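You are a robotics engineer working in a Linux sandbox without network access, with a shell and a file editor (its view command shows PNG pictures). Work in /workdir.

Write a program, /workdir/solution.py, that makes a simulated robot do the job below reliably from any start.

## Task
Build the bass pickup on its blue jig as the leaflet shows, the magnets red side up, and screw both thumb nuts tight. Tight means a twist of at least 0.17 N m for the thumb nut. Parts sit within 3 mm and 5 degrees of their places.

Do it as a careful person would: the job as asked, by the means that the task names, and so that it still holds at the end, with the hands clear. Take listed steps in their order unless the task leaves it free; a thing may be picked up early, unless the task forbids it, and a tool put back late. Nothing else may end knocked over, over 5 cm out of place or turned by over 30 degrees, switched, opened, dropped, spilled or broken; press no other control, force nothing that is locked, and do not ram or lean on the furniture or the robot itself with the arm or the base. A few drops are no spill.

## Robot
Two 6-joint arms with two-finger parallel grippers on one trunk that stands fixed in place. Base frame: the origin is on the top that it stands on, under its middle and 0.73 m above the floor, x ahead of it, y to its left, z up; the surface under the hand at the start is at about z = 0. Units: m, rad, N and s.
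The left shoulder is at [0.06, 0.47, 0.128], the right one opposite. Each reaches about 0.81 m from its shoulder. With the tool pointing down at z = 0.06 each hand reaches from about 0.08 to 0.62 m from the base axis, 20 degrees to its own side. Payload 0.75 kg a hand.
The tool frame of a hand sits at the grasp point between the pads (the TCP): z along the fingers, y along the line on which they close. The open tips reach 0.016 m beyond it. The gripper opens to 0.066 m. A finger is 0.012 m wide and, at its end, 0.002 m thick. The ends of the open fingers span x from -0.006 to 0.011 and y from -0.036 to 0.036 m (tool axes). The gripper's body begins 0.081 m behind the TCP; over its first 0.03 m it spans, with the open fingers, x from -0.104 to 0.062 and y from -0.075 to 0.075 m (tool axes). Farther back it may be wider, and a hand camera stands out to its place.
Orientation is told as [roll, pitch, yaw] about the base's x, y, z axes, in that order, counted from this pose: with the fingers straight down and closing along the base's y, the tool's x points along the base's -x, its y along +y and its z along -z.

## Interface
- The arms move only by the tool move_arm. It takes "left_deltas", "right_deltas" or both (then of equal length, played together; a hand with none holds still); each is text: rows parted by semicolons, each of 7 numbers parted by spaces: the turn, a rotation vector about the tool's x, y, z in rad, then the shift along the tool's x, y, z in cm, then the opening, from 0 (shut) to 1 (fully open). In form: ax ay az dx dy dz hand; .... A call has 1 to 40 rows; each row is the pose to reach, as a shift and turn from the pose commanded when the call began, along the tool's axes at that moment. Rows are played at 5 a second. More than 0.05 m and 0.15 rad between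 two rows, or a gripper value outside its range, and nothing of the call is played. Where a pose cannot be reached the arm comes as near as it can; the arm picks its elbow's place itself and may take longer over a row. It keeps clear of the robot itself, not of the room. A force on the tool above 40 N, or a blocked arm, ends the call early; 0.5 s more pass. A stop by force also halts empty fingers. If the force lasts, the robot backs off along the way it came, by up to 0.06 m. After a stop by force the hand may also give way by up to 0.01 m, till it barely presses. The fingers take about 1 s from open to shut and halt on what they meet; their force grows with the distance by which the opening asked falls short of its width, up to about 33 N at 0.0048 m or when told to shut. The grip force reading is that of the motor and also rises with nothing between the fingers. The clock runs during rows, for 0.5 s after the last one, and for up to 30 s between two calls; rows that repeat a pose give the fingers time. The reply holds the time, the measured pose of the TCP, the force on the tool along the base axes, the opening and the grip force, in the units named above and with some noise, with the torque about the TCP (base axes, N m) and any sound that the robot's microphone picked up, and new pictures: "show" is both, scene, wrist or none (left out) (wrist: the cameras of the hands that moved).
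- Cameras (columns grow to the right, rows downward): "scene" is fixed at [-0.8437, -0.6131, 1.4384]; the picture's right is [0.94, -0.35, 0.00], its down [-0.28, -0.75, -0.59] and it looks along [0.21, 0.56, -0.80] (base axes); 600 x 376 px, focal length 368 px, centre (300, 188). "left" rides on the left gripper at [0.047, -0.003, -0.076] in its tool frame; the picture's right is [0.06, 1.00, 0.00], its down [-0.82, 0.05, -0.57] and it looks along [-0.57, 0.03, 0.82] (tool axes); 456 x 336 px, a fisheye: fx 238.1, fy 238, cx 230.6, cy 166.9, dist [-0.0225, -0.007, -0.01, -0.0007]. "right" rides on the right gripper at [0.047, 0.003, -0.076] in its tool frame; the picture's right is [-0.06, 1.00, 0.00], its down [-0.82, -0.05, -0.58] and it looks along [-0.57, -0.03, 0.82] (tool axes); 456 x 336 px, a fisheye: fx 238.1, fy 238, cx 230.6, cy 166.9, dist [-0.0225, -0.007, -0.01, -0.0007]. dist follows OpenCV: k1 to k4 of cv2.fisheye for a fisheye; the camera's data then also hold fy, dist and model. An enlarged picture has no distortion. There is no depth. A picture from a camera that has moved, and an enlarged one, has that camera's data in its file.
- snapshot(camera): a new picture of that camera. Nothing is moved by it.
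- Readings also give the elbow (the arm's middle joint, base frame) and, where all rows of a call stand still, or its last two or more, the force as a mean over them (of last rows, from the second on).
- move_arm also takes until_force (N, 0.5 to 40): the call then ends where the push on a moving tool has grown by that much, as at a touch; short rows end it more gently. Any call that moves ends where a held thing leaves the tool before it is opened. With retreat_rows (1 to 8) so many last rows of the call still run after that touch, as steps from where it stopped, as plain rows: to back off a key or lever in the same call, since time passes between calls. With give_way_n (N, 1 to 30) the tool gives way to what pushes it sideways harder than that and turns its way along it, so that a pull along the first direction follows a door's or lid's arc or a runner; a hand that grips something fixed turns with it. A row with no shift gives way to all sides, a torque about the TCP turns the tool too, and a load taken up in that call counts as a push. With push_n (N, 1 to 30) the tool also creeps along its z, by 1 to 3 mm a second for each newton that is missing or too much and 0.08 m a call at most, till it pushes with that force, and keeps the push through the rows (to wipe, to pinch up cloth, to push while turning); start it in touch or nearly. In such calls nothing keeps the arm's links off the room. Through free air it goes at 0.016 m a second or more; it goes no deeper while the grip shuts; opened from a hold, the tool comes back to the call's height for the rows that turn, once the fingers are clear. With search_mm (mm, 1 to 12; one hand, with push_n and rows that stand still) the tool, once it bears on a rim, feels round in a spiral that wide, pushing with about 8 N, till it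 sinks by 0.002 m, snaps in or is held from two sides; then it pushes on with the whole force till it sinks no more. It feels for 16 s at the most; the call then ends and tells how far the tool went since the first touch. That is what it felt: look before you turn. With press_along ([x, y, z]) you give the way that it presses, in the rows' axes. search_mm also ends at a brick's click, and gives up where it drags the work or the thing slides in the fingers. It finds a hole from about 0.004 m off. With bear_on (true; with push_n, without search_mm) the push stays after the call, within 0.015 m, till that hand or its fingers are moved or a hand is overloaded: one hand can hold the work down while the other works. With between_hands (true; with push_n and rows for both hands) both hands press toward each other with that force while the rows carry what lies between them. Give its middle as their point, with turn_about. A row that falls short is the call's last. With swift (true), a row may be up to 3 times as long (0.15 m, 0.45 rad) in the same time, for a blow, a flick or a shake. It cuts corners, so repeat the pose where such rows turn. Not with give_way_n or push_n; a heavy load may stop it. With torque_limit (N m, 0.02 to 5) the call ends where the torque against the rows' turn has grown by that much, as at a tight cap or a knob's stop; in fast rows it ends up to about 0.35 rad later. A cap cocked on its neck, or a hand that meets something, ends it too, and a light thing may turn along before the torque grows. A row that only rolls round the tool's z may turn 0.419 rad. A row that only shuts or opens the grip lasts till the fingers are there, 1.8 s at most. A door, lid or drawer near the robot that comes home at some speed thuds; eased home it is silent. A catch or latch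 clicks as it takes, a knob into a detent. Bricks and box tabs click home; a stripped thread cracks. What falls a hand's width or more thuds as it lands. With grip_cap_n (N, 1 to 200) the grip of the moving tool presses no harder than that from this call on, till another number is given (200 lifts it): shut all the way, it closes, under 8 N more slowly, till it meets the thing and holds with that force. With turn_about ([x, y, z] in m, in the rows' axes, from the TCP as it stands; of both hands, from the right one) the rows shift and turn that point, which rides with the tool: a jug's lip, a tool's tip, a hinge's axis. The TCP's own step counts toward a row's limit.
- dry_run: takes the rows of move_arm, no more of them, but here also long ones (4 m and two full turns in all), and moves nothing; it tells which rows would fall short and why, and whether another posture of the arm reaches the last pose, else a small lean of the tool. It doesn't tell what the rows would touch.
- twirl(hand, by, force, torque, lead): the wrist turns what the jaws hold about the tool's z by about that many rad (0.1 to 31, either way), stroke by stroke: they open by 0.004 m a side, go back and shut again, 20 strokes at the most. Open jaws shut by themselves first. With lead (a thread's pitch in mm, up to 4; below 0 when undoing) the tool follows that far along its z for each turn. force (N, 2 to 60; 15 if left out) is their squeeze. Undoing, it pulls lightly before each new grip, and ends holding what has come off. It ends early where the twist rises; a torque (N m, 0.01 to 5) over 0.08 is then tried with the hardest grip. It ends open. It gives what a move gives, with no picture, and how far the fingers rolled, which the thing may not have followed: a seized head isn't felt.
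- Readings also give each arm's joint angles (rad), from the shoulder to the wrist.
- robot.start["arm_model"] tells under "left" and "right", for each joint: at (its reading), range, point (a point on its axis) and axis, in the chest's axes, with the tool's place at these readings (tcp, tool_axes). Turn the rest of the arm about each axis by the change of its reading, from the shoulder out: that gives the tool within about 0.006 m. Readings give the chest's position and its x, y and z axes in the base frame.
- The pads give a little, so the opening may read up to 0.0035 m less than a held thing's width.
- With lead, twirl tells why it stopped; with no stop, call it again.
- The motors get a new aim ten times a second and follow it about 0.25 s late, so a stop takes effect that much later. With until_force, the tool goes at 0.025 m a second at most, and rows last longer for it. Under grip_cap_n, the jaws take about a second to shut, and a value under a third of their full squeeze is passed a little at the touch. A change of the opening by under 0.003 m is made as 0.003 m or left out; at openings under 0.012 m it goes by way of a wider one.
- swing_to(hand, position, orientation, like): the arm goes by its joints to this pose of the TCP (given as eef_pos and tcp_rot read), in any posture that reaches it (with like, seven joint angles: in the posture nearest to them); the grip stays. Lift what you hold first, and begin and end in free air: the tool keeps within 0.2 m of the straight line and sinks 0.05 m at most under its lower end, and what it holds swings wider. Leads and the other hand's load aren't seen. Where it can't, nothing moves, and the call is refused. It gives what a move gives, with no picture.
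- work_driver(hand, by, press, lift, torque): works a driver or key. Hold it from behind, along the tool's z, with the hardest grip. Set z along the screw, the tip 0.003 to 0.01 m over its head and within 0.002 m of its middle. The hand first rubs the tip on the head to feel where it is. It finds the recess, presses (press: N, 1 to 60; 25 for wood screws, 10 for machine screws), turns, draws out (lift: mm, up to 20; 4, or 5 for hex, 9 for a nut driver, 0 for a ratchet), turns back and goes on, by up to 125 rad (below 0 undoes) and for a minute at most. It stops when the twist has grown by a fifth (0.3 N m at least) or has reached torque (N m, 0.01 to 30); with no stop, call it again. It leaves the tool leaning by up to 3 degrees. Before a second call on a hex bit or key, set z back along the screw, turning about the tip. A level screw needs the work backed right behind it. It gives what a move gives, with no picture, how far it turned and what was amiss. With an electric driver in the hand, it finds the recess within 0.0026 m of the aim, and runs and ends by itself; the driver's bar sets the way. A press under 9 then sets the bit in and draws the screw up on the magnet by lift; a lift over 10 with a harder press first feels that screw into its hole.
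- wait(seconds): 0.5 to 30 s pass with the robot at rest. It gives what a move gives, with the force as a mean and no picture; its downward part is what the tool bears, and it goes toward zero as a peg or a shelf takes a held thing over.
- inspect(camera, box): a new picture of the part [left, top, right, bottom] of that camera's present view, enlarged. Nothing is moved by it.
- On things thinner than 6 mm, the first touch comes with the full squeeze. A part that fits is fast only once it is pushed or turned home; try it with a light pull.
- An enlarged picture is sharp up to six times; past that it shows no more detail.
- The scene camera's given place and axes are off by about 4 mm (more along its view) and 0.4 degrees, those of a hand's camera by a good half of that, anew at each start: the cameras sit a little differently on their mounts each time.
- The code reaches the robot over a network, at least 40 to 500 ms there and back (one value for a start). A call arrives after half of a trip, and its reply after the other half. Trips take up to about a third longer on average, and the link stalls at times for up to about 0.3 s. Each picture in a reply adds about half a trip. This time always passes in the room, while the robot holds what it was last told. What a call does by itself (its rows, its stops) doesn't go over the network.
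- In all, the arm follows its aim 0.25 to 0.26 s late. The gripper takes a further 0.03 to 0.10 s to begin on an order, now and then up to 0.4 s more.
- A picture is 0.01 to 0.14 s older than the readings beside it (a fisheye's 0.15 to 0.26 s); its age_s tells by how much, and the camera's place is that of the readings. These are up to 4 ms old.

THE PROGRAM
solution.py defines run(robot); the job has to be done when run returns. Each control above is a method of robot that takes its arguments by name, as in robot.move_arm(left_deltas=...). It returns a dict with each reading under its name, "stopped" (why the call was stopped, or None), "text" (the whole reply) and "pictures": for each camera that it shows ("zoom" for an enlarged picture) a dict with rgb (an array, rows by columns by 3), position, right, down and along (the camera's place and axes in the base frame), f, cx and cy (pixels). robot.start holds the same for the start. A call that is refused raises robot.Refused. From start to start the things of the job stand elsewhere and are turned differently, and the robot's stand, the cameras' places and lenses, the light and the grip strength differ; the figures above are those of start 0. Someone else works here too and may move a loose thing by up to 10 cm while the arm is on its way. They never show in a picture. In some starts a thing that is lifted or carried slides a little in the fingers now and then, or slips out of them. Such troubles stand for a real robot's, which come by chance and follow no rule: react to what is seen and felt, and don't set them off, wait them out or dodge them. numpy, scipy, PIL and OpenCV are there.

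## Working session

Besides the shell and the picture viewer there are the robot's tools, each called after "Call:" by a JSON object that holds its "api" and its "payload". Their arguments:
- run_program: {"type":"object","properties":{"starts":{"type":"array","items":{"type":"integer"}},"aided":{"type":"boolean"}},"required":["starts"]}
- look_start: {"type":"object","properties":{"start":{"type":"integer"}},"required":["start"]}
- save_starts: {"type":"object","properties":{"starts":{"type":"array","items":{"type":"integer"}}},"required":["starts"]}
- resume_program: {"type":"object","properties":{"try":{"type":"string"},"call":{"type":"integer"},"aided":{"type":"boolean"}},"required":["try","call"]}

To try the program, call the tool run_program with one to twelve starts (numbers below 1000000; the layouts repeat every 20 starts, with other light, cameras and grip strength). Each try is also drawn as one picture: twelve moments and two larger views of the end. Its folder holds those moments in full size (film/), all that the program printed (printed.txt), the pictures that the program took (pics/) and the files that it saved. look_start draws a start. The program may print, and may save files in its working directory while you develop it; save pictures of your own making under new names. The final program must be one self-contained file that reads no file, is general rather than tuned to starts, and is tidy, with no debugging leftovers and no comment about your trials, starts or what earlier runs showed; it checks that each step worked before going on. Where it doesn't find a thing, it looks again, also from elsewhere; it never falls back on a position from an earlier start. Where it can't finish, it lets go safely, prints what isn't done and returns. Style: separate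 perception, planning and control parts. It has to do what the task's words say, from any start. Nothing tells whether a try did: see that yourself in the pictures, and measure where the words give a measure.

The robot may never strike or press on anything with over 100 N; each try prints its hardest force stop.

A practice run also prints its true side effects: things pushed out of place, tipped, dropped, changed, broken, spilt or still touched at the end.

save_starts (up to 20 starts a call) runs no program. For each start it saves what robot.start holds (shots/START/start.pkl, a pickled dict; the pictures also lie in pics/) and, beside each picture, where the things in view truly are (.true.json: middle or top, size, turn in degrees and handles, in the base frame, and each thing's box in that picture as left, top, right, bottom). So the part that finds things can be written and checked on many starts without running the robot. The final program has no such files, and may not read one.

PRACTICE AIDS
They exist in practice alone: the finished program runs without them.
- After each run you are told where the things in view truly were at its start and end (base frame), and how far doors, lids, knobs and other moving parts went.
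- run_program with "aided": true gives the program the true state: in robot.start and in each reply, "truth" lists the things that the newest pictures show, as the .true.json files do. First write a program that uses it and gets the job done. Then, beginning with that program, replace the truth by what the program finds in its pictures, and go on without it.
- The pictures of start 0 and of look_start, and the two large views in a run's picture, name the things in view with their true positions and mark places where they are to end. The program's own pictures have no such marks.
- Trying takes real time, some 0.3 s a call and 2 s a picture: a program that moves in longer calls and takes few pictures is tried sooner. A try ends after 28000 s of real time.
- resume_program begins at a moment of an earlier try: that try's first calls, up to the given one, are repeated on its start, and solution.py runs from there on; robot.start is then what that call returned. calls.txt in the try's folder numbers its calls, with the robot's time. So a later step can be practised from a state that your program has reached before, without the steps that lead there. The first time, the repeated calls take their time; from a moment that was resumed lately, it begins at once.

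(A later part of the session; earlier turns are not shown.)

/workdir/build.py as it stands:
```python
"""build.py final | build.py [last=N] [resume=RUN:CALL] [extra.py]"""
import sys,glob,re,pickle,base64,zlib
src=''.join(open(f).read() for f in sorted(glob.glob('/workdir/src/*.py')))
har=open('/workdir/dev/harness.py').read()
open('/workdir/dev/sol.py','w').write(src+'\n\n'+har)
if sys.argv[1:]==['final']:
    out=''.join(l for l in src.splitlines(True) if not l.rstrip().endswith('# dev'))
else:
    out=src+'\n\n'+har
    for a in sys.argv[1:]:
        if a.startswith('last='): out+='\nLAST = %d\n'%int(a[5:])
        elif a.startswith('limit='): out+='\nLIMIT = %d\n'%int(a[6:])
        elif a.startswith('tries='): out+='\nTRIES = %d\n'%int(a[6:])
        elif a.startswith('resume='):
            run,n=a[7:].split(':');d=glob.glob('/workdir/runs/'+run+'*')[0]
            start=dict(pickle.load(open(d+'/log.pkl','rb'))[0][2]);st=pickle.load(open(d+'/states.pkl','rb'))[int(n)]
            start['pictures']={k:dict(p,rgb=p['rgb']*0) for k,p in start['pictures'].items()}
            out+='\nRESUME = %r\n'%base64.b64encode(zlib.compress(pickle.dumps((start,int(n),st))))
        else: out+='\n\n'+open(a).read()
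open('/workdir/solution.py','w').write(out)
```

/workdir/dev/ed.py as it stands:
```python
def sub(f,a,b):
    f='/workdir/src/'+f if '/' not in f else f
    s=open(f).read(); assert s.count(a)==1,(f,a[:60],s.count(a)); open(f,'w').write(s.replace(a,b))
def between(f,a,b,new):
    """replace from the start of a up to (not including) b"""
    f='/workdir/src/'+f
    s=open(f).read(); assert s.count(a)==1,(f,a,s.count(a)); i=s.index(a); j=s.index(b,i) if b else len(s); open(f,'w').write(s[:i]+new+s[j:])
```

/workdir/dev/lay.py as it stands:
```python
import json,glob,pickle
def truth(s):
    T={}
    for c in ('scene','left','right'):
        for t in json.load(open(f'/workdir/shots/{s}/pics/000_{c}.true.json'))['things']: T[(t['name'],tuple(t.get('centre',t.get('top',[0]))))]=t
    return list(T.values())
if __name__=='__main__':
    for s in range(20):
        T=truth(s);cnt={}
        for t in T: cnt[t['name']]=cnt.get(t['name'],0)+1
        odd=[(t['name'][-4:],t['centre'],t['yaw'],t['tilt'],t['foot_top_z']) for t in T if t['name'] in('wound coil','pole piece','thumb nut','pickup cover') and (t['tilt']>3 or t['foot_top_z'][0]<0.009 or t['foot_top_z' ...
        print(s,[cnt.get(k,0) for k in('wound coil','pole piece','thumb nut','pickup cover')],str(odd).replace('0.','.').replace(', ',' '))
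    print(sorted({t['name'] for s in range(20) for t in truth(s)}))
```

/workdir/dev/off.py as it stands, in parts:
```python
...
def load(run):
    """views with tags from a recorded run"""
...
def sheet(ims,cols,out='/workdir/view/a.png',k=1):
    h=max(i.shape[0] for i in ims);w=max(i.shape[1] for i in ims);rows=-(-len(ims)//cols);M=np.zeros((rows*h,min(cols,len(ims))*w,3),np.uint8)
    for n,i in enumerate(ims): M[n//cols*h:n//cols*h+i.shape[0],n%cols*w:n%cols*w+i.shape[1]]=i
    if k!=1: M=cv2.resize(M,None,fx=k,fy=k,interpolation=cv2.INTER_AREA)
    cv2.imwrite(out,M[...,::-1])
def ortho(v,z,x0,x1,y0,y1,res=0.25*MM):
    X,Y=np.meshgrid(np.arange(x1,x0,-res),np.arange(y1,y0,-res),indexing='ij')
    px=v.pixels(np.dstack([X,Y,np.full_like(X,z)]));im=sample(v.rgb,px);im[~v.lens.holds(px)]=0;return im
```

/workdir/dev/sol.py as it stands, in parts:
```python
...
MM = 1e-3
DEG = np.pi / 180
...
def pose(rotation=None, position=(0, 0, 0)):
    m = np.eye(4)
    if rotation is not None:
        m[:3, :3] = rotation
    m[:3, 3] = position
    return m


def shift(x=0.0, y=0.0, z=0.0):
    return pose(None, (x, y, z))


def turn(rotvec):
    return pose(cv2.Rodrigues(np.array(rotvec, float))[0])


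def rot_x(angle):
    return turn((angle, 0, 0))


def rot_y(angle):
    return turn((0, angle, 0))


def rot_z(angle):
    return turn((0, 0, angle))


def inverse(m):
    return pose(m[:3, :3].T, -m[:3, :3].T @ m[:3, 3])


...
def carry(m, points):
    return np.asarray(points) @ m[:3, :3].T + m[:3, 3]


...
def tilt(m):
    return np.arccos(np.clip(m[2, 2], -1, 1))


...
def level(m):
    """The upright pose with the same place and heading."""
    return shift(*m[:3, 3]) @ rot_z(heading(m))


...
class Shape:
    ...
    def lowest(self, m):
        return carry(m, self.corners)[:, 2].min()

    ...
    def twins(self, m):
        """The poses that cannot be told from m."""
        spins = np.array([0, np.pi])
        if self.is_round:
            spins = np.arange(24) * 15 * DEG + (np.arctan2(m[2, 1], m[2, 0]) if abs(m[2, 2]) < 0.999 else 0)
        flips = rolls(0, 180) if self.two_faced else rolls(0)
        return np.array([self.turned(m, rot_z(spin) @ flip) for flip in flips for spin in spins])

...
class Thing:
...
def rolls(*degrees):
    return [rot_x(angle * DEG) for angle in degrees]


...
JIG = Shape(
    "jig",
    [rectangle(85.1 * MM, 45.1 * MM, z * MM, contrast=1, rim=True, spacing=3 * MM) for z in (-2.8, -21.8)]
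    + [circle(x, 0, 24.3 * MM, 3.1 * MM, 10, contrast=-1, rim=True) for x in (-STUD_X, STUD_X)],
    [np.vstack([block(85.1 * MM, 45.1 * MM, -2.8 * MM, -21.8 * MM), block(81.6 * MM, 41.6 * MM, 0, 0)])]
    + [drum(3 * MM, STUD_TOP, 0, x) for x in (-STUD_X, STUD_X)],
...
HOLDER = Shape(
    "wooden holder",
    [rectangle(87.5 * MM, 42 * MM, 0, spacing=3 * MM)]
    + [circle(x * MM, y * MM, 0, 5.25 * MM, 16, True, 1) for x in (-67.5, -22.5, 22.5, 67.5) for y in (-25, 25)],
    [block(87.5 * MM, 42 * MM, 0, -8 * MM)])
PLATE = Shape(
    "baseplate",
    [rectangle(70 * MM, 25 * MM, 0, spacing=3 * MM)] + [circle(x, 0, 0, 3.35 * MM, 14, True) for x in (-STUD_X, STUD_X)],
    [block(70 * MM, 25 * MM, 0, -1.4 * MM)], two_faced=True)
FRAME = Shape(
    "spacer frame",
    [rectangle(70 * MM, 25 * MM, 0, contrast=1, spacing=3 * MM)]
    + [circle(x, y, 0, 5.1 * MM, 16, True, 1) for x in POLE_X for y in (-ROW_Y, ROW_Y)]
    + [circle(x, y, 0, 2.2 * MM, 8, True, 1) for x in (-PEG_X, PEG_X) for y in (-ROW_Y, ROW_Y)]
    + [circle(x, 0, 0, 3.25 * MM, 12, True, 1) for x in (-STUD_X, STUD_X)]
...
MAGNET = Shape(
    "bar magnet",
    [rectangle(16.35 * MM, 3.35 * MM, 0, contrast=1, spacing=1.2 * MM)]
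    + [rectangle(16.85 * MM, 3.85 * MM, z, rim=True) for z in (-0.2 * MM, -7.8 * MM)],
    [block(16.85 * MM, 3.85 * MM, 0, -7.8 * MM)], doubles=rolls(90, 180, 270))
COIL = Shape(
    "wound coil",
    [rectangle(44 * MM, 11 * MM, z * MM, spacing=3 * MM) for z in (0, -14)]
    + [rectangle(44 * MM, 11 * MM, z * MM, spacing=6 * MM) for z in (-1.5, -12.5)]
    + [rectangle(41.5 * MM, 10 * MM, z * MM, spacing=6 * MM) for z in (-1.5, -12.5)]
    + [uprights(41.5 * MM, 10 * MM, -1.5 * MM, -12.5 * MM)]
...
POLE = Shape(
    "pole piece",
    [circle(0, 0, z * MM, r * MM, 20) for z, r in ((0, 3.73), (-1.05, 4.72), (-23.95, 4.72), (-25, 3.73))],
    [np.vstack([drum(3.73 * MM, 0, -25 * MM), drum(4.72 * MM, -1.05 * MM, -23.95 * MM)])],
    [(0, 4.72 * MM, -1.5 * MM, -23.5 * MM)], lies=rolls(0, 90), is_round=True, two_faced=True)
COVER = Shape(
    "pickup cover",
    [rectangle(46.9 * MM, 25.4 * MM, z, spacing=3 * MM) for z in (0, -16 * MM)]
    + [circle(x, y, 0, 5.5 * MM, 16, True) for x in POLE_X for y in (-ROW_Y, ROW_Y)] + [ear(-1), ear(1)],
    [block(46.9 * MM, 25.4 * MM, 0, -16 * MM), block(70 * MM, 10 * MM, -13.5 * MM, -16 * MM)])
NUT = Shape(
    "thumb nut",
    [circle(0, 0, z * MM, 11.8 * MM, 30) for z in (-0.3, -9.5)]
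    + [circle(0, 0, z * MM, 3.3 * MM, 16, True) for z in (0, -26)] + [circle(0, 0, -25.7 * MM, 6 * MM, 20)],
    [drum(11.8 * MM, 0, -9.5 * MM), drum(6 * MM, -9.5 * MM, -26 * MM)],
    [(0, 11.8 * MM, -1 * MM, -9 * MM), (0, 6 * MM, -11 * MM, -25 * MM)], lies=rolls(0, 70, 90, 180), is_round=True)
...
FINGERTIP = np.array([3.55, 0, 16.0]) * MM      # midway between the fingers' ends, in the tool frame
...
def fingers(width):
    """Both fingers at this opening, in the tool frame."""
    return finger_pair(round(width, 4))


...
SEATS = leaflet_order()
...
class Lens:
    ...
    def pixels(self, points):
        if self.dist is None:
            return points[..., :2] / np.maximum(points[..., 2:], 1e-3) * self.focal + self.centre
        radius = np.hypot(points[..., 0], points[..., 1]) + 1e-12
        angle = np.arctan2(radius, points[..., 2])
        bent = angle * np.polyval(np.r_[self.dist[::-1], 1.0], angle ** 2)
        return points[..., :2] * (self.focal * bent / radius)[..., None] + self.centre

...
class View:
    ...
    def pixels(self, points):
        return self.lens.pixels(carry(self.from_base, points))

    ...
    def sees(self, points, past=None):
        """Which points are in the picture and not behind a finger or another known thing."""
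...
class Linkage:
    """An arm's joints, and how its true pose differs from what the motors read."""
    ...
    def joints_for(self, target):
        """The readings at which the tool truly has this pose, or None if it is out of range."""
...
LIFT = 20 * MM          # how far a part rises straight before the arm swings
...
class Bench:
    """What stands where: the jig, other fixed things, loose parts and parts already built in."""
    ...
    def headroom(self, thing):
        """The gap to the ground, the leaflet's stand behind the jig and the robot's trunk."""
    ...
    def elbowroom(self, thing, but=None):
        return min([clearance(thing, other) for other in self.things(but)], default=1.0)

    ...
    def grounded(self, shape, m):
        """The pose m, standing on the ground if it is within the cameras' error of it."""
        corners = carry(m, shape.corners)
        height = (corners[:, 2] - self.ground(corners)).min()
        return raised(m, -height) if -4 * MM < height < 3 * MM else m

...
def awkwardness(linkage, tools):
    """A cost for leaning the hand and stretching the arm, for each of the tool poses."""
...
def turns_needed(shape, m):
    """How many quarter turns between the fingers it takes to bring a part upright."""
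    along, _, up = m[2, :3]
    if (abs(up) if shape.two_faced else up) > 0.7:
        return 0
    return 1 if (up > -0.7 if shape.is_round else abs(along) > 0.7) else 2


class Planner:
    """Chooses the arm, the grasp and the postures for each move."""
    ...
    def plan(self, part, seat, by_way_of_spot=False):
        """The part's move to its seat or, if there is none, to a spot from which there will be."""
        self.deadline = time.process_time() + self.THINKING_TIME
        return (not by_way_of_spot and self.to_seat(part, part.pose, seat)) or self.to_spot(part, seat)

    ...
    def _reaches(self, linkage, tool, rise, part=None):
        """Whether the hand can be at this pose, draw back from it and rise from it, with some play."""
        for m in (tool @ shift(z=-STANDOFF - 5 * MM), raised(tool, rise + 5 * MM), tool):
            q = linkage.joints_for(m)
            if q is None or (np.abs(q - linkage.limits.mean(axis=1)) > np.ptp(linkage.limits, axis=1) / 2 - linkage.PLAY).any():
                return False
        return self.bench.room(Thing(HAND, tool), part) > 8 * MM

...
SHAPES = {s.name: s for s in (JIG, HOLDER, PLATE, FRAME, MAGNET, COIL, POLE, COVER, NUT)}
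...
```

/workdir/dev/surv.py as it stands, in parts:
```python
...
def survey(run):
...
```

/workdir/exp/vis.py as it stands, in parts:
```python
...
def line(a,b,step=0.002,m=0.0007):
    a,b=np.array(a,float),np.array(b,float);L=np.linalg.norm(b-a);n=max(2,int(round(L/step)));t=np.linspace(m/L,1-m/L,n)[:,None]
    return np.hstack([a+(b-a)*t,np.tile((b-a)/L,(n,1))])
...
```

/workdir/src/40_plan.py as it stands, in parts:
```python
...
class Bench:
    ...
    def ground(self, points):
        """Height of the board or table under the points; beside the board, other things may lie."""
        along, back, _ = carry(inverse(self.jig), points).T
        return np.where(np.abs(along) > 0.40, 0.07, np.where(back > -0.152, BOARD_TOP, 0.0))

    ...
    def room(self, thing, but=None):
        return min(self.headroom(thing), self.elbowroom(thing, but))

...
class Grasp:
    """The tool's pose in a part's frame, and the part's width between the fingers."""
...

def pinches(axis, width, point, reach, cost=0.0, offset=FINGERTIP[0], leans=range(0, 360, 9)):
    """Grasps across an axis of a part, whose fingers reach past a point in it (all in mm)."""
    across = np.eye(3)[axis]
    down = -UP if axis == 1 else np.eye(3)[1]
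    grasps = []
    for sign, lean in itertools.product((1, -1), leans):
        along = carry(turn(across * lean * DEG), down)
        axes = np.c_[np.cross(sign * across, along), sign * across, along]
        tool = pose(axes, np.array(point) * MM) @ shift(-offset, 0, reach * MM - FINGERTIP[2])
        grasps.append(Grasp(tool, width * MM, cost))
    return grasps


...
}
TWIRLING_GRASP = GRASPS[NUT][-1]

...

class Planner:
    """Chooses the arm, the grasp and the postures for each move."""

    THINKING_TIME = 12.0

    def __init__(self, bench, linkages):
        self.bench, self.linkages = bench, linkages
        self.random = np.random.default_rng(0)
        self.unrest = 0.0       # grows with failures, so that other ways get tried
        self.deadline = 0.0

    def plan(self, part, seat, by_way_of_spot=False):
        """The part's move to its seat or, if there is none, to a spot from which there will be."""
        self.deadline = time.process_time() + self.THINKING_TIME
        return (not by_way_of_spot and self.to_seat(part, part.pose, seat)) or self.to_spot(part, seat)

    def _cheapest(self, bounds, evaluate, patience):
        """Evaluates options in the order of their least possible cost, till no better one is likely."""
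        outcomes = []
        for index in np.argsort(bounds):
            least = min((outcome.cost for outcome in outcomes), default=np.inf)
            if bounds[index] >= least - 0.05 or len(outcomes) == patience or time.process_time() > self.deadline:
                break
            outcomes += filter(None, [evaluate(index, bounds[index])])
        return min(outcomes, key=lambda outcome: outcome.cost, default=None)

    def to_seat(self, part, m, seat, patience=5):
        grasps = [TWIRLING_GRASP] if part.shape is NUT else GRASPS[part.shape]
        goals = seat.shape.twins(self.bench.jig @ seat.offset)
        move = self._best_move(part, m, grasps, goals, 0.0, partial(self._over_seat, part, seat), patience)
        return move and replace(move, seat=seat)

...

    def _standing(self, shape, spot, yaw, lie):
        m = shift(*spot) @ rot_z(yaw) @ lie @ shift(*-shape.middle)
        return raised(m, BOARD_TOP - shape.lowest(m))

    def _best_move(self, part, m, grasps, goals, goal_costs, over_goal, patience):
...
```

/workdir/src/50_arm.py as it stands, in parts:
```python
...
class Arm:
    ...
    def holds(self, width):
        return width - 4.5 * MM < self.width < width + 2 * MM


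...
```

```bash
cd /workdir/dev; cat > pt.py <<'E'
"""planner test on the 20 layouts"""
from off import *
from lay import truth
import time
def make(s,sign=1):
    st=pickle.load(open(f'/workdir/shots/{s}/start.pkl','rb'));T=truth(s);b=Bench()
    fr=[t for t in T if t['name']=='spacer frame'][0]['centre']
    b.jig=shift(fr[0]+.005,fr[1]-.205,.04)@rot_z(-np.pi/2)
    ref=pickle.load(open('/workdir/runs/016_start5/states.pkl','rb'));ref=ref[min(ref)]
    b.fixed=[Thing(HOLDER,b.jig@inverse(level(ref['jig']))@ref['fixed'][0][1])]
    for t in T:
        sh=SHAPES[t['name']];a=t['tilt']*DEG;mid=(sh.corners.min(0)+sh.corners.max(0))/2
        R=rot_z(t['yaw']*DEG)
        if sh is COIL and 3<t['tilt']<15 and t['centre'][0]<0.2: R=R@rot_y(-a*np.sign(np.cos(t['yaw']*DEG)))
        else: R=R@rot_x(a*sign)
        m=shift(*t['centre'])@R@shift(*-mid)
        b.loose.append(Thing(sh,b.grounded(sh,m)))
    sp=[]
    for x in np.arange(-.25,.25,.02):
        for y in np.arange(-.15,.16,.02):
            p=carry(b.jig,(x,y,0));p[2]=.02
            pt=Thing(POLE,shift(*p[:2],.037))
            if y>-0.125 and b.elbowroom(pt)>18*MM and not(-.29<x<-.11 and -.13<y<.11): sp.append(p[:2])
    b.free_spots=sp
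    return b,Planner(b,[Linkage(st,'left'),Linkage(st,'right')])
def describe2(p,m):
    t0,t1=m.pick.pose@m.grasp.tool,m.place.pose@m.grasp.tool
    return '%s%s c%.1f L%.0f/%.0f g%.1f'%('LR'[p.linkages.index(m.linkage)],'' if m.seat else ' SPOT(%d %d)'%tuple(m.place.pose[:2,3]*1e3),m.cost,(np.pi-tilt(t0))/DEG,(np.pi-tilt(t1))/DEG,m.grasp.cost)
if __name__=='__main__':
  for s in map(int,sys.argv[1:]) if len(sys.argv)>1 else range(20):
   for sign in (1,-1):
    b,p=make(s,sign);out=[]
    if sign<0 and not any(15<tilt(t.pose)/DEG<170 for t in b.loose): continue
    for seat in SEATS:
        for step in range(5):
            parts=sorted([t for t in b.loose if t.shape is seat.shape],key=lambda t:turns_needed(t.shape,t.pose)+np.linalg.norm(t.middle-carry(b.jig,seat.offset[:3,3])))
            if not parts: break
            t0=time.process_time();mv=None
            for part in parts:
                mv=p.plan(part,seat)
                if mv: break
            dt=time.process_time()-t0
            if not mv: out.append('%s NONE %s t%.0f %.0fs'%(seat.shape.name[-4:],(part.middle*1e3).round(),tilt(part.pose)/DEG,dt));b.loose.remove(part);break
            if not mv.seat or mv.cost>2.2 or dt>3 or step: out.append('%s %s %.0fs'%(seat.shape.name[-4:],describe2(p,mv),dt))
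            if mv.seat: b.loose.remove(part);break
            part.pose=mv.place.pose
        b.built.append(seat)
    print(s,sign,' | '.join(out),flush=True)
E
(python3 pt.py 0 1 2 3 4 5 6 7 8 9 > /tmp/a.txt 2>&1 & python3 pt.py 10 11 12 13 14 15 16 17 18 19 > /tmp/b.txt 2>&1; wait); cat /tmp/a.txt /tmp/b.txt
```

```text
0 1 coil NONE [ 165. -162.   17.] t39 0s |  nut R SPOT(249 25) c1.1 L18/18 g0.3 0s |  nut L c0.0 L0/0 g0.0 0s
0 -1 coil NONE [ 167. -162.   17.] t39 0s |  nut R SPOT(229 25) c1.2 L18/18 g0.3 0s |  nut L c0.0 L0/0 g0.0 0s
1 1 coil R SPOT(229 45) c0.2 L3/9 g0.0 1s | coil L c1.4 L0/0 g1.0 0s | iece NONE [ 157. -238.    5.] t90 0s |  nut R SPOT(229 25) c1.2 L18/18 g0.3 0s |  nut L c0.0 L0/0 g0.0 0s
1 -1 coil R SPOT(229 45) c0.2 L3/9 g0.0 1s | coil L c1.4 L0/0 g1.0 0s | iece NONE [ 157. -238.    5.] t90 0s |  nut R SPOT(229 25) c1.2 L18/18 g0.3 0s |  nut L c0.0 L0/0 g0.0 0s
2 1 coil NONE [ 156. -126.   11.] t90 0s
2 -1 coil NONE [ 152. -126.   14.] t90 2s
3 1 coil R c3.1 L30/0 g0.0 0s | coil R SPOT(229 -24) c0.2 L1/9 g0.0 1s | coil R c1.4 L0/0 g1.0 0s |  nut L SPOT(229 -24) c0.6 L9/9 g0.3 0s |  nut L c0.0 L0/0 g0.0 0s
3 -1 coil R c2.7 L30/0 g0.0 0s | coil R SPOT(229 -24) c0.2 L1/9 g0.0 1s | coil R c1.4 L0/0 g1.0 0s |  nut L SPOT(229 -24) c0.6 L9/9 g0.3 0s |  nut L c0.0 L0/0 g0.0 0s
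4 1 coil R c4.9 L34/9 g1.0 0s | coil R SPOT(210 45) c0.6 L5/18 g0.0 1s | coil L c1.4 L0/0 g1.0 0s
4 -1 coil L c4.9 L34/9 g1.5 0s | coil R SPOT(229 65) c0.6 L5/18 g0.0 1s | coil L c1.4 L0/0 g1.0 1s
5 1 
6 1  nut NONE [156. 104.  10.] t71 0s
6 -1  nut NONE [156. 104.  10.] t71 0s
7 1 coil R SPOT(229 55) c1.1 L0/0 g1.0 1s | coil L c1.4 L0/0 g1.0 0s
8 1 
9 1 coil R SPOT(229 45) c0.2 L3/9 g0.0 1s | coil L c1.4 L0/0 g1.0 0s
10 1 coil R c2.2 L27/9 g0.0 0s
10 -1 coil R c4.3 L31/18 g1.5 0s
11 1  nut L SPOT(229 45) c0.6 L9/9 g0.3 0s |  nut L c0.0 L0/0 g0.0 0s
12 1 coil R SPOT(229 75) c0.1 L0/0 g0.0 1s | coil L c1.4 L0/0 g1.0 0s |  nut R SPOT(229 95) c0.6 L9/9 g0.3 0s |  nut L c0.0 L0/0 g0.0 0s
13 1 coil NONE [152. 164.  11.] t90 0s
13 -1 coil NONE [148. 164.  11.] t90 0s
14 1 coil R SPOT(229 55) c0.1 L0/0 g0.0 1s | coil L c1.4 L0/0 g1.0 0s |  nut L SPOT(249 75) c0.4 L0/0 g0.3 0s |  nut L c0.0 L0/0 g0.0 0s
15 1  nut L SPOT(229 45) c1.2 L18/18 g0.3 0s |  nut L c0.0 L0/0 g0.0 0s
16 1 coil NONE [ 141. -136.    7.] t180 0s
16 -1 coil NONE [ 141. -136.    7.] t180 0s
17 1  nut L SPOT(249 45) c1.2 L18/18 g0.3 0s |  nut L c0.0 L0/0 g0.0 0s
17 -1 coil R c3.8 L28/18 g0.0 0s |  nut L SPOT(249 45) c1.2 L18/18 g0.3 0s |  nut L c0.0 L0/0 g0.0 0s
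18 1 
19 1  nut L SPOT(249 45) c0.6 L9/9 g0.3 0s |  nut R c0.0 L0/0 g0.0 0s
```

```bash
cd /workdir/dev; cat surv.py | head -60; cat > b.py <<'E'
from off import *
for s in (0,1,2,6):
    k=pickle.load(open(f'known{s}.pkl','rb'));print(s,type(k),len(k))
    for it in k:
        n,m=it[:2]
        if m[0,3]<0.2: print('  ',n,(m[:3,3]*1e3).round(),'x',m[:3,0].round(2),'z',m[:3,2].round(2))
E
python3 b.py; cat ov.py
```

```text
from off import *
import time,sol
SH={s.name:s for s in(JIG,HOLDER,PLATE,FRAME,MAGNET,COIL,POLE,COVER,NUT)}
def survey(run):
    st,arms,V=load('009_start'+run);E,P=pickle.load(open(f'cal{run}.pkl','rb'));P={SH[k]:m for k,m in P.items()}
    for a,e in zip(arms.values(),E):a.linkage.errors=e
    for v in V:v.locate()
    T=[t for v in V for t in (v.truth or [])]+st['truth'];T=list({(t['name'],tuple(t['centre'])):t for t in T}.values())
    fy=truth_of(T,'spacer frame')[0]['centre'][1];off=shift(*(P[JIG][:3,3]-[.32,fy-.205,.0372]))
    for t in T:t['at']=carry(off,t['centre'])
    return [v for v in V if v.tag=='survey'],P,T,arms,V
0 <class 'list'> 11
   wound coil [ 154. -164.   21.] x [0.15 0.98 0.11] z [-0.57 -0.    0.82]
   thumb nut [127. -61.  25.] x [ 1.   -0.   -0.02] z [0.02 0.   1.  ]
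   thumb nut [189. 111.  37.] x [1.   0.   0.07] z [-0.07  0.01  1.  ]
1 <class 'list'> 11
   wound coil [ 171. -108.   25.] x [-0.93  0.34 -0.11] z [0.04 0.4  0.92]
   thumb nut [137. -20.  25.] x [1.   0.   0.01] z [-0.01  0.03  1.  ]
   thumb nut [119.  47.  24.] x [ 1.    0.   -0.03] z [0.03 0.   1.  ]
2 <class 'list'> 11
   wound coil [ 162. -126.   10.] x [-0.13  0.99  0.02] z [0.99 0.13 0.02]
6 <class 'list'> 11
   wound coil [ 178. -134.   26.] x [0.99 0.15 0.08] z [-0.09  0.1   0.99]
   thumb nut [143. 103.  13.] x [-0.02 -1.    0.01] z [-0.95  0.02  0.31]
import sys,glob,cv2,numpy as np
run=glob.glob('/workdir/runs/'+sys.argv[1]+'*')[0];ims=[]
for a in sys.argv[2:]:
    if '-' in a: lo,hi=map(int,a.split('-'));fs=[f for f in sorted(glob.glob(run+'/o/*.png')) if lo<=int(f[-8:-4])<=hi]
    else: fs=[run+'/o/%04d.png'%int(a)]
    ims+=[cv2.imread(f) for f in fs]
cols=min(len(ims),3 if len(ims)<=6 else 4);h=max(i.shape[0] for i in ims);w=max(i.shape[1] for i in ims);M=np.zeros((-(-len(ims)//cols)*h,cols*w,3),np.uint8)
for n,i in enumerate(ims): M[n//cols*h:n//cols*h+i.shape[0],n%cols*w:n%cols*w+i.shape[1]]=i
if M.shape[1]>1400: M=cv2.resize(M,None,fx=1400/M.shape[1],fy=1400/M.shape[1],interpolation=cv2.INTER_AREA)
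cv2.imwrite('/workdir/view/a.png',M)
```

```bash
cd /workdir/dev; cat > b.py <<'E'
from surv import *
ims=[]
for s,p in (('0',(0.166,-0.162)),('1',(0.157,-0.238)),('2',(0.154,-0.126)),('6',(0.156,0.104))):
    V,P,T,arms,_=survey(s)
    print(s,P[JIG][:3,3]*1e3)
    c=np.r_[p,0.01]
    vs=sorted([v for v in V if v.lens.holds(v.pixels(c),25) and v.sees(c[None])[0]],key=lambda v:np.linalg.norm(v.eye[:2]-c[:2]))[:3]
    for v in vs:
        im=ortho(v,0.010,p[0]-.05,p[0]+.05,p[1]-.055,p[1]+.055,0.3*MM)
        im=np.ascontiguousarray(im);cv2.putText(im,'%s eye %s'%(s,((v.eye-c)*1e3).round()),(3,12),0,0.42,(0,255,0),1)
        y=int((p[0]+.05-(P[JIG][0,3]-.152))/0.3e-3);cv2.line(im,(0,y),(25,y),(255,0,0),1);ims.append(im)
    ims+=[np.zeros_like(ims[0])]*(3-len(vs))
sheet([ims[i*3+j] for j in range(3) for i in range(4)],4,k=0.95)
E
python3 b.py
```

```text
0 [314.62  31.62  37.42]
1 [320.52  35.31  36.98]
2 [323.02  34.52  37.08]
6 [319.13  31.89  37.57]
```

View /workdir/view/a.png

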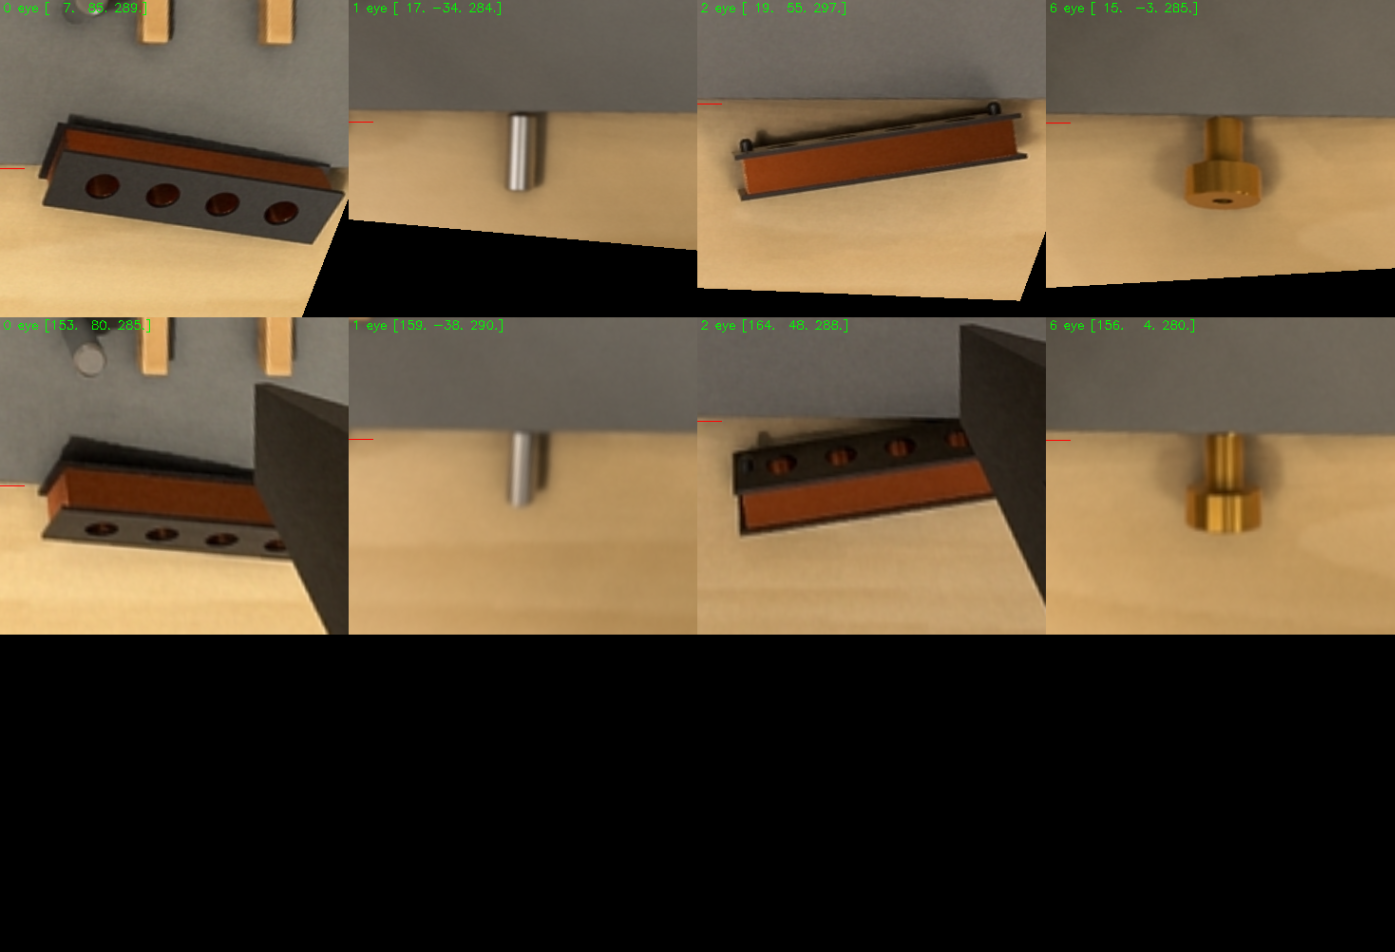

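```bash
cd /workdir/dev; cat > e2.py <<'E'
from ed import *
P='40_plan.py'
between(P,'    def plan(self, part','    def _cheapest(','''    def plan(self, part, seat):
        """The part's move to its seat; failing that, to a spot where it is nearer to upright, or just has more room."""
        self.deadline = time.process_time() + self.THINKING_TIME
        return (self._to_seat(part, part.pose, seat)
                or self._to_spot(part, seat, next_lies(part.shape, part.pose))
                or self._to_spot(part, seat, [pose(part.pose[:3, :3])]))

''')
between(P,'    def to_seat(self','    def _standing(','''    def _to_seat(self, part, m, seat, patience=5):
        grasps = [TWIRLING_GRASP] if part.shape is NUT else GRASPS[part.shape]
        goals = seat.shape.twins(self.bench.jig @ seat.offset)
        move = self._best_move(part, m, grasps, goals, 0.0, partial(self._over_seat, part, seat), patience)
        return move and replace(move, seat=seat)

    def _to_spot(self, part, seat, lies):
        shape, spots = part.shape, self.bench.free_spots
        spots = [spot for spot in spots if self.bench.elbowroom(Thing(POLE, shift(*spot, 37 * MM)), part) > 18 * MM]

        def stands(places, attitudes):
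            return np.array([self._standing(shape, spot, yaw, lie)
                             for spot in places for yaw in np.arange(12) * 30 * DEG for lie in attitudes])

        def has_sequel(m):
            if turns_needed(shape, m) == 0:
                return self._to_seat(part, m, seat, 1)
            goals = stands([carry(m, shape.middle)[:2]], next_lies(shape, m))
            return self._best_move(part, m, GRASPS[shape], goals, 0.0, partial(self._over_spot, part, lambda m: True), 1)

        if not spots:
            return None
        goals = stands(spots, lies)
        costs = 4 * np.linalg.norm(goals[:, :2, 3] - carry(self.bench.jig, (0, -0.08, 0))[:2], axis=1)
        return self._best_move(part, part.pose, GRASPS[shape], goals, costs, partial(self._over_spot, part, has_sequel), 1)

''')
sub(P,'''class Planner:
''','''def next_lies(shape, m):
    """The attitudes to put a part down in, on its way to upright."""
    if turns_needed(shape, m) < 2:
        return rolls(0)
    return rolls(90) if shape.is_round else [rot_y(np.pi / 2), rot_y(-np.pi / 2)]


class Planner:
''')
between(P,'def pinches(','TWIRLING_GRASP =','''def pinches(across, width, point, reach, cost=0.0, offset=FINGERTIP[0], leans=range(0, 360, 9)):
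    """Grasps whose fingers reach past a point in a part (all in mm). They close along the part's y axis,
    turned about its x axis by the angle across."""
    closing, down = carry(rot_x(across * DEG), [(0, 1, 0), (0, 0, -1)])
    grasps = []
    for sign, lean in itertools.product((1, -1), leans):
        along = carry(turn(closing * lean * DEG), down)
        axes = np.c_[np.cross(sign * closing, along), sign * closing, along]
        tool = pose(axes, np.array(point) * MM) @ shift(-offset, 0, reach * MM - FINGERTIP[2])
        grasps.append(Grasp(tool, width * MM, cost))
    return grasps


ASLANT = range(-45, 46, 9)
GRASPS = {
    PLATE: pinches(0, 50, (0, 0, 0), 3.5, leans=ASLANT) + pinches(0, 50, (0, 0, 0), 1, 2, leans=ASLANT),
    FRAME: pinches(0, 50, (0, 0, -4), 2.5, leans=ASLANT) + pinches(0, 50, (0, 0, -3), 1, 1, leans=ASLANT),
    MAGNET: (pinches(0, 8, (0, 0, -2), 2.2, leans=ASLANT)
             + pinches(0, 8, (10, 0, -4), 1.5, 1) + pinches(90, 8, (10, 0, -4), 1.5, 1)),
    COIL: (pinches(0, 22, (0, 0, -6), 4, leans=ASLANT) + pinches(0, 22, (0, 0, -0.75), 1.9, 1, leans=(0, -9, 9))
           + pinches(0, 22, (27, 0, -7), 4, 1.5) + pinches(90, 14, (19, 0, -7), 3, 1.5)
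           + pinches(0, 22, (0, 0, -7), 4, 1.5, leans=range(153, 208, 9))
           + pinches(90, 14, (0, 5, -7), 3, 2, leans=range(153, 208, 9)) + pinches(90, 14, (0, -5, -7), 3, 2, leans=ASLANT)
           + [grasp for across in (33, -33, 42, -42) for grasp in pinches(across, 26, (0, 0, -7), 3, 4, leans=ASLANT)]),
    POLE: pinches(0, 9.5, (0, 0, -4.5), 3.5, leans=ASLANT) + pinches(0, 9.5, (0, 0, -6), 1.8, 1, leans=range(-90, 91, 6)),
    COVER: pinches(0, 50.8, (0, 0, -6), 5, leans=ASLANT),
    NUT: pinches(0, 23.6, (0, 0, -4.75), 3.25, 0.3) + pinches(0, 23.6, (0, 0, -4.75), 3.25, 0, 0, (0,))[:1],
}
''')
sub(P,"back > -0.152","back > -0.151")
E
python3 e2.py; cd ..; python3 build.py; cd dev; python3 - <<'E'
from off import *
for g in pinches(90,14,(0,5,-7),3,2,leans=(0,180))[:2]: print(g.tool[:3,2], carry(g.tool,FINGERTIP)*1e3)
E
(python3 pt.py 0 1 2 > /tmp/a.txt 2>&1 & python3 pt.py 6 13 16 > /tmp/b.txt 2>&1; wait); cat /tmp/a.txt /tmp/b.txt
```

```text
[ 0.  1. -0.] [ 0.  8. -7.]
[-0. -1.  0.] [-0.  2. -7.]
0 1 coil R SPOT(210 29) c4.2 L3/3 g4.0 2s | coil L c5.7 L39/0 g1.0 0s |  nut R SPOT(229 25) c1.2 L18/18 g0.3 0s |  nut L c0.0 L0/0 g0.0 0s
0 -1 coil R SPOT(209 40) c4.2 L3/3 g4.0 8s | coil R c5.9 L39/0 g1.0 0s |  nut R SPOT(229 45) c1.1 L18/18 g0.3 0s |  nut L c0.0 L0/0 g0.0 0s
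1 1 coil R SPOT(229 25) c0.2 L3/9 g0.0 1s | coil L c1.4 L0/0 g1.0 0s | iece NONE [ 157. -238.    5.] t90 0s |  nut R SPOT(249 25) c1.2 L18/18 g0.3 0s |  nut L c0.0 L0/0 g0.0 0s
1 -1 coil R SPOT(229 25) c0.2 L3/9 g0.0 1s | coil L c1.4 L0/0 g1.0 0s | iece NONE [ 157. -238.    5.] t90 0s |  nut R SPOT(249 25) c1.2 L18/18 g0.3 0s |  nut L c0.0 L0/0 g0.0 0s
2 1 coil R SPOT(422 45) c8.5 L27/63 g2.0 2s | coil L SPOT(389 105) c7.1 L45/45 g1.5 2s | coil L c2.3 L0/0 g1.0 1s
2 -1 coil R SPOT(236 45) c1.8 L9/9 g1.5 4s | coil L SPOT(229 52) c6.5 L45/45 g1.5 1s | coil L SPOT(409 105) c5.7 L45/45 g0.0 1s | coil L c1.4 L0/0 g1.0 0s
6 1  nut NONE [156. 104.  10.] t71 0s
6 -1  nut NONE [156. 104.  10.] t71 0s
13 1 coil L SPOT(236 26) c1.6 L0/0 g1.5 0s | coil R SPOT(249 -41) c7.3 L45/45 g1.5 3s | coil R SPOT(229 25) c5.0 L45/45 g0.0 1s | coil L c1.4 L0/0 g1.0 0s
13 -1 coil L SPOT(236 42) c1.6 L0/0 g1.5 0s | coil L SPOT(229 32) c8.8 L45/45 g1.5 0s | coil L SPOT(229 25) c5.0 L45/45 g0.0 1s | coil L c1.4 L0/0 g1.0 0s
16 1 coil NONE [ 141. -136.    7.] t180 0s
16 -1 coil NONE [ 141. -136.    7.] t180 0s
```

```bash
cd /workdir/dev; cat > b.py <<'E'
from pt import *
from collections import Counter
for s,sh,sign in((1,POLE,1),(6,NUT,-1),(16,COIL,1)):
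    b,p=make(s,sign);part=[t for t in b.loose if t.shape is sh and tilt(t.pose)>1][0]
    b.loose=[t for t in b.loose if t.shape in (sh,NUT)]
    print(s,part.pose[:3,3]*1e3,part.pose[:3,2],sh.lowest(part.pose))
    C=Counter();best=[]
    for L in p.linkages:
        for g in GRASPS[sh]:
            tw=sh.twins(part.pose);c=awkwardness(L,tw@g.tool)
            for m,cc in zip(tw,c):
                if not np.isfinite(cc): C['awk']+=1;continue
                tool=m@g.tool
                h=b.headroom(Thing(fingers(g.width+8*MM),tool));r=p._reaches(L,tool,LIFT,part)
                C[('head ok' if h>0.2*MM else 'head','reach ok' if r else 'reach')]+=1
                if cc<1.5 and len(best)<400: best.append((round(cc,2),g.cost,round(h*1e3,1),r,tool[:3,2].round(2),L.joints_for(tool)))
    print(C)
    for x in sorted(best,key=lambda x:x[0])[:8]: print('  ',*x)
E
python3 b.py
```

```text
1 [ 169.49 -238.44    5.  ] [ 1.   -0.03  0.  ] 0.000370693476496751
Counter({'awk': 7538, ('head', 'reach'): 454, ('head', 'reach ok'): 54, ('head ok', 'reach'): 14, ('head ok', 'reach ok'): 4})
   0.0 1 -5.4 False [-0. -0. -1.] [ 1.14 -0.06  2.41  0.    0.79  1.17]
   0.0 1 3.2 False [ 0. -0. -1.] None
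   0.0 1 -5.4 False [-0. -0. -1.] [ 1.16 -0.06  2.42  0.    0.79 -1.95]
   0.0 1 3.2 False [ 0. -0. -1.] None
   0.0 1 -5.4 False [-0. -0. -1.] [ 1.16 -0.06  2.42  0.    0.79 -1.95]
   0.0 1 3.2 False [ 0. -0. -1.] None
   0.0 1 -5.4 False [-0. -0. -1.] [ 1.14 -0.06  2.41  0.    0.79  1.17]
   0.0 1 3.2 False [ 0. -0. -1.] None
6 [143.74 103.14  14.23] [-0.94 -0.07  0.33] 0.00019675026531150788
Counter({'awk': 3590, ('head', 'reach'): 166, ('head ok', 'reach'): 78, ('head ok', 'reach ok'): 44, ('head', 'reach ok'): 10})
   0.0 0.3 9.3 False [-0.02 -0.   -1.  ] [1.32 0.26 1.93 0.02 0.94 1.37]
   0.0 0.3 9.3 False [-0.02 -0.   -1.  ] None
   0.0 0.3 9.3 False [-0.02 -0.   -1.  ] None
   0.0 0.3 9.3 False [-0.02 -0.   -1.  ] [1.32 0.26 1.93 0.02 0.94 1.37]
   0.12 0.3 8.6 True [-0.17 -0.01 -0.98] [1.23 0.29 1.91 0.2  1.   1.19]
   0.12 0.3 8.6 True [-0.17 -0.01 -0.98] [ 1.25  0.28  1.91  0.2   1.   -1.94]
   0.12 0.3 8.6 True [-0.17 -0.01 -0.98] [ 1.25  0.28  1.91  0.2   1.   -1.94]
   0.12 0.3 8.6 True [-0.17 -0.01 -0.98] [1.23 0.29 1.91 0.2  1.   1.19]
16 [ 141. -136.    0.] [-0.  0. -1.] 1.3649729667578985e-21
Counter({'awk': 1188, ('head ok', 'reach'): 84, ('head', 'reach'): 32})
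   0.0 1.5 3.0 False [-0.  0. -1.] None
   0.0 1.5 3.0 False [-0. -0. -1.] None
   0.0 1.5 3.0 False [-0.  0. -1.] None
   0.0 1.5 3.0 False [-0. -0. -1.] None
   0.0 1.5 3.0 False [-0.  0. -1.] None
   0.0 1.5 3.0 False [-0. -0. -1.] None
   0.0 1.5 3.0 False [-0.  0. -1.] None
   0.0 1.5 3.0 False [-0. -0. -1.] None
```

```bash
cd /workdir; ls; wc -l src/*
```

```text
build.py
dev
exp
mont.py
pics
runs
shots
solution.py
src
start0
tools_list.py
view
  112 src/00_head.py
  308 src/10_parts.py
  248 src/20_vision.py
  119 src/25_search.py
   89 src/30_kin.py
   58 src/35_calib.py
  307 src/40_plan.py
  259 src/50_arm.py
  219 src/60_scout.py
  310 src/70_job.py
 2029 total
```

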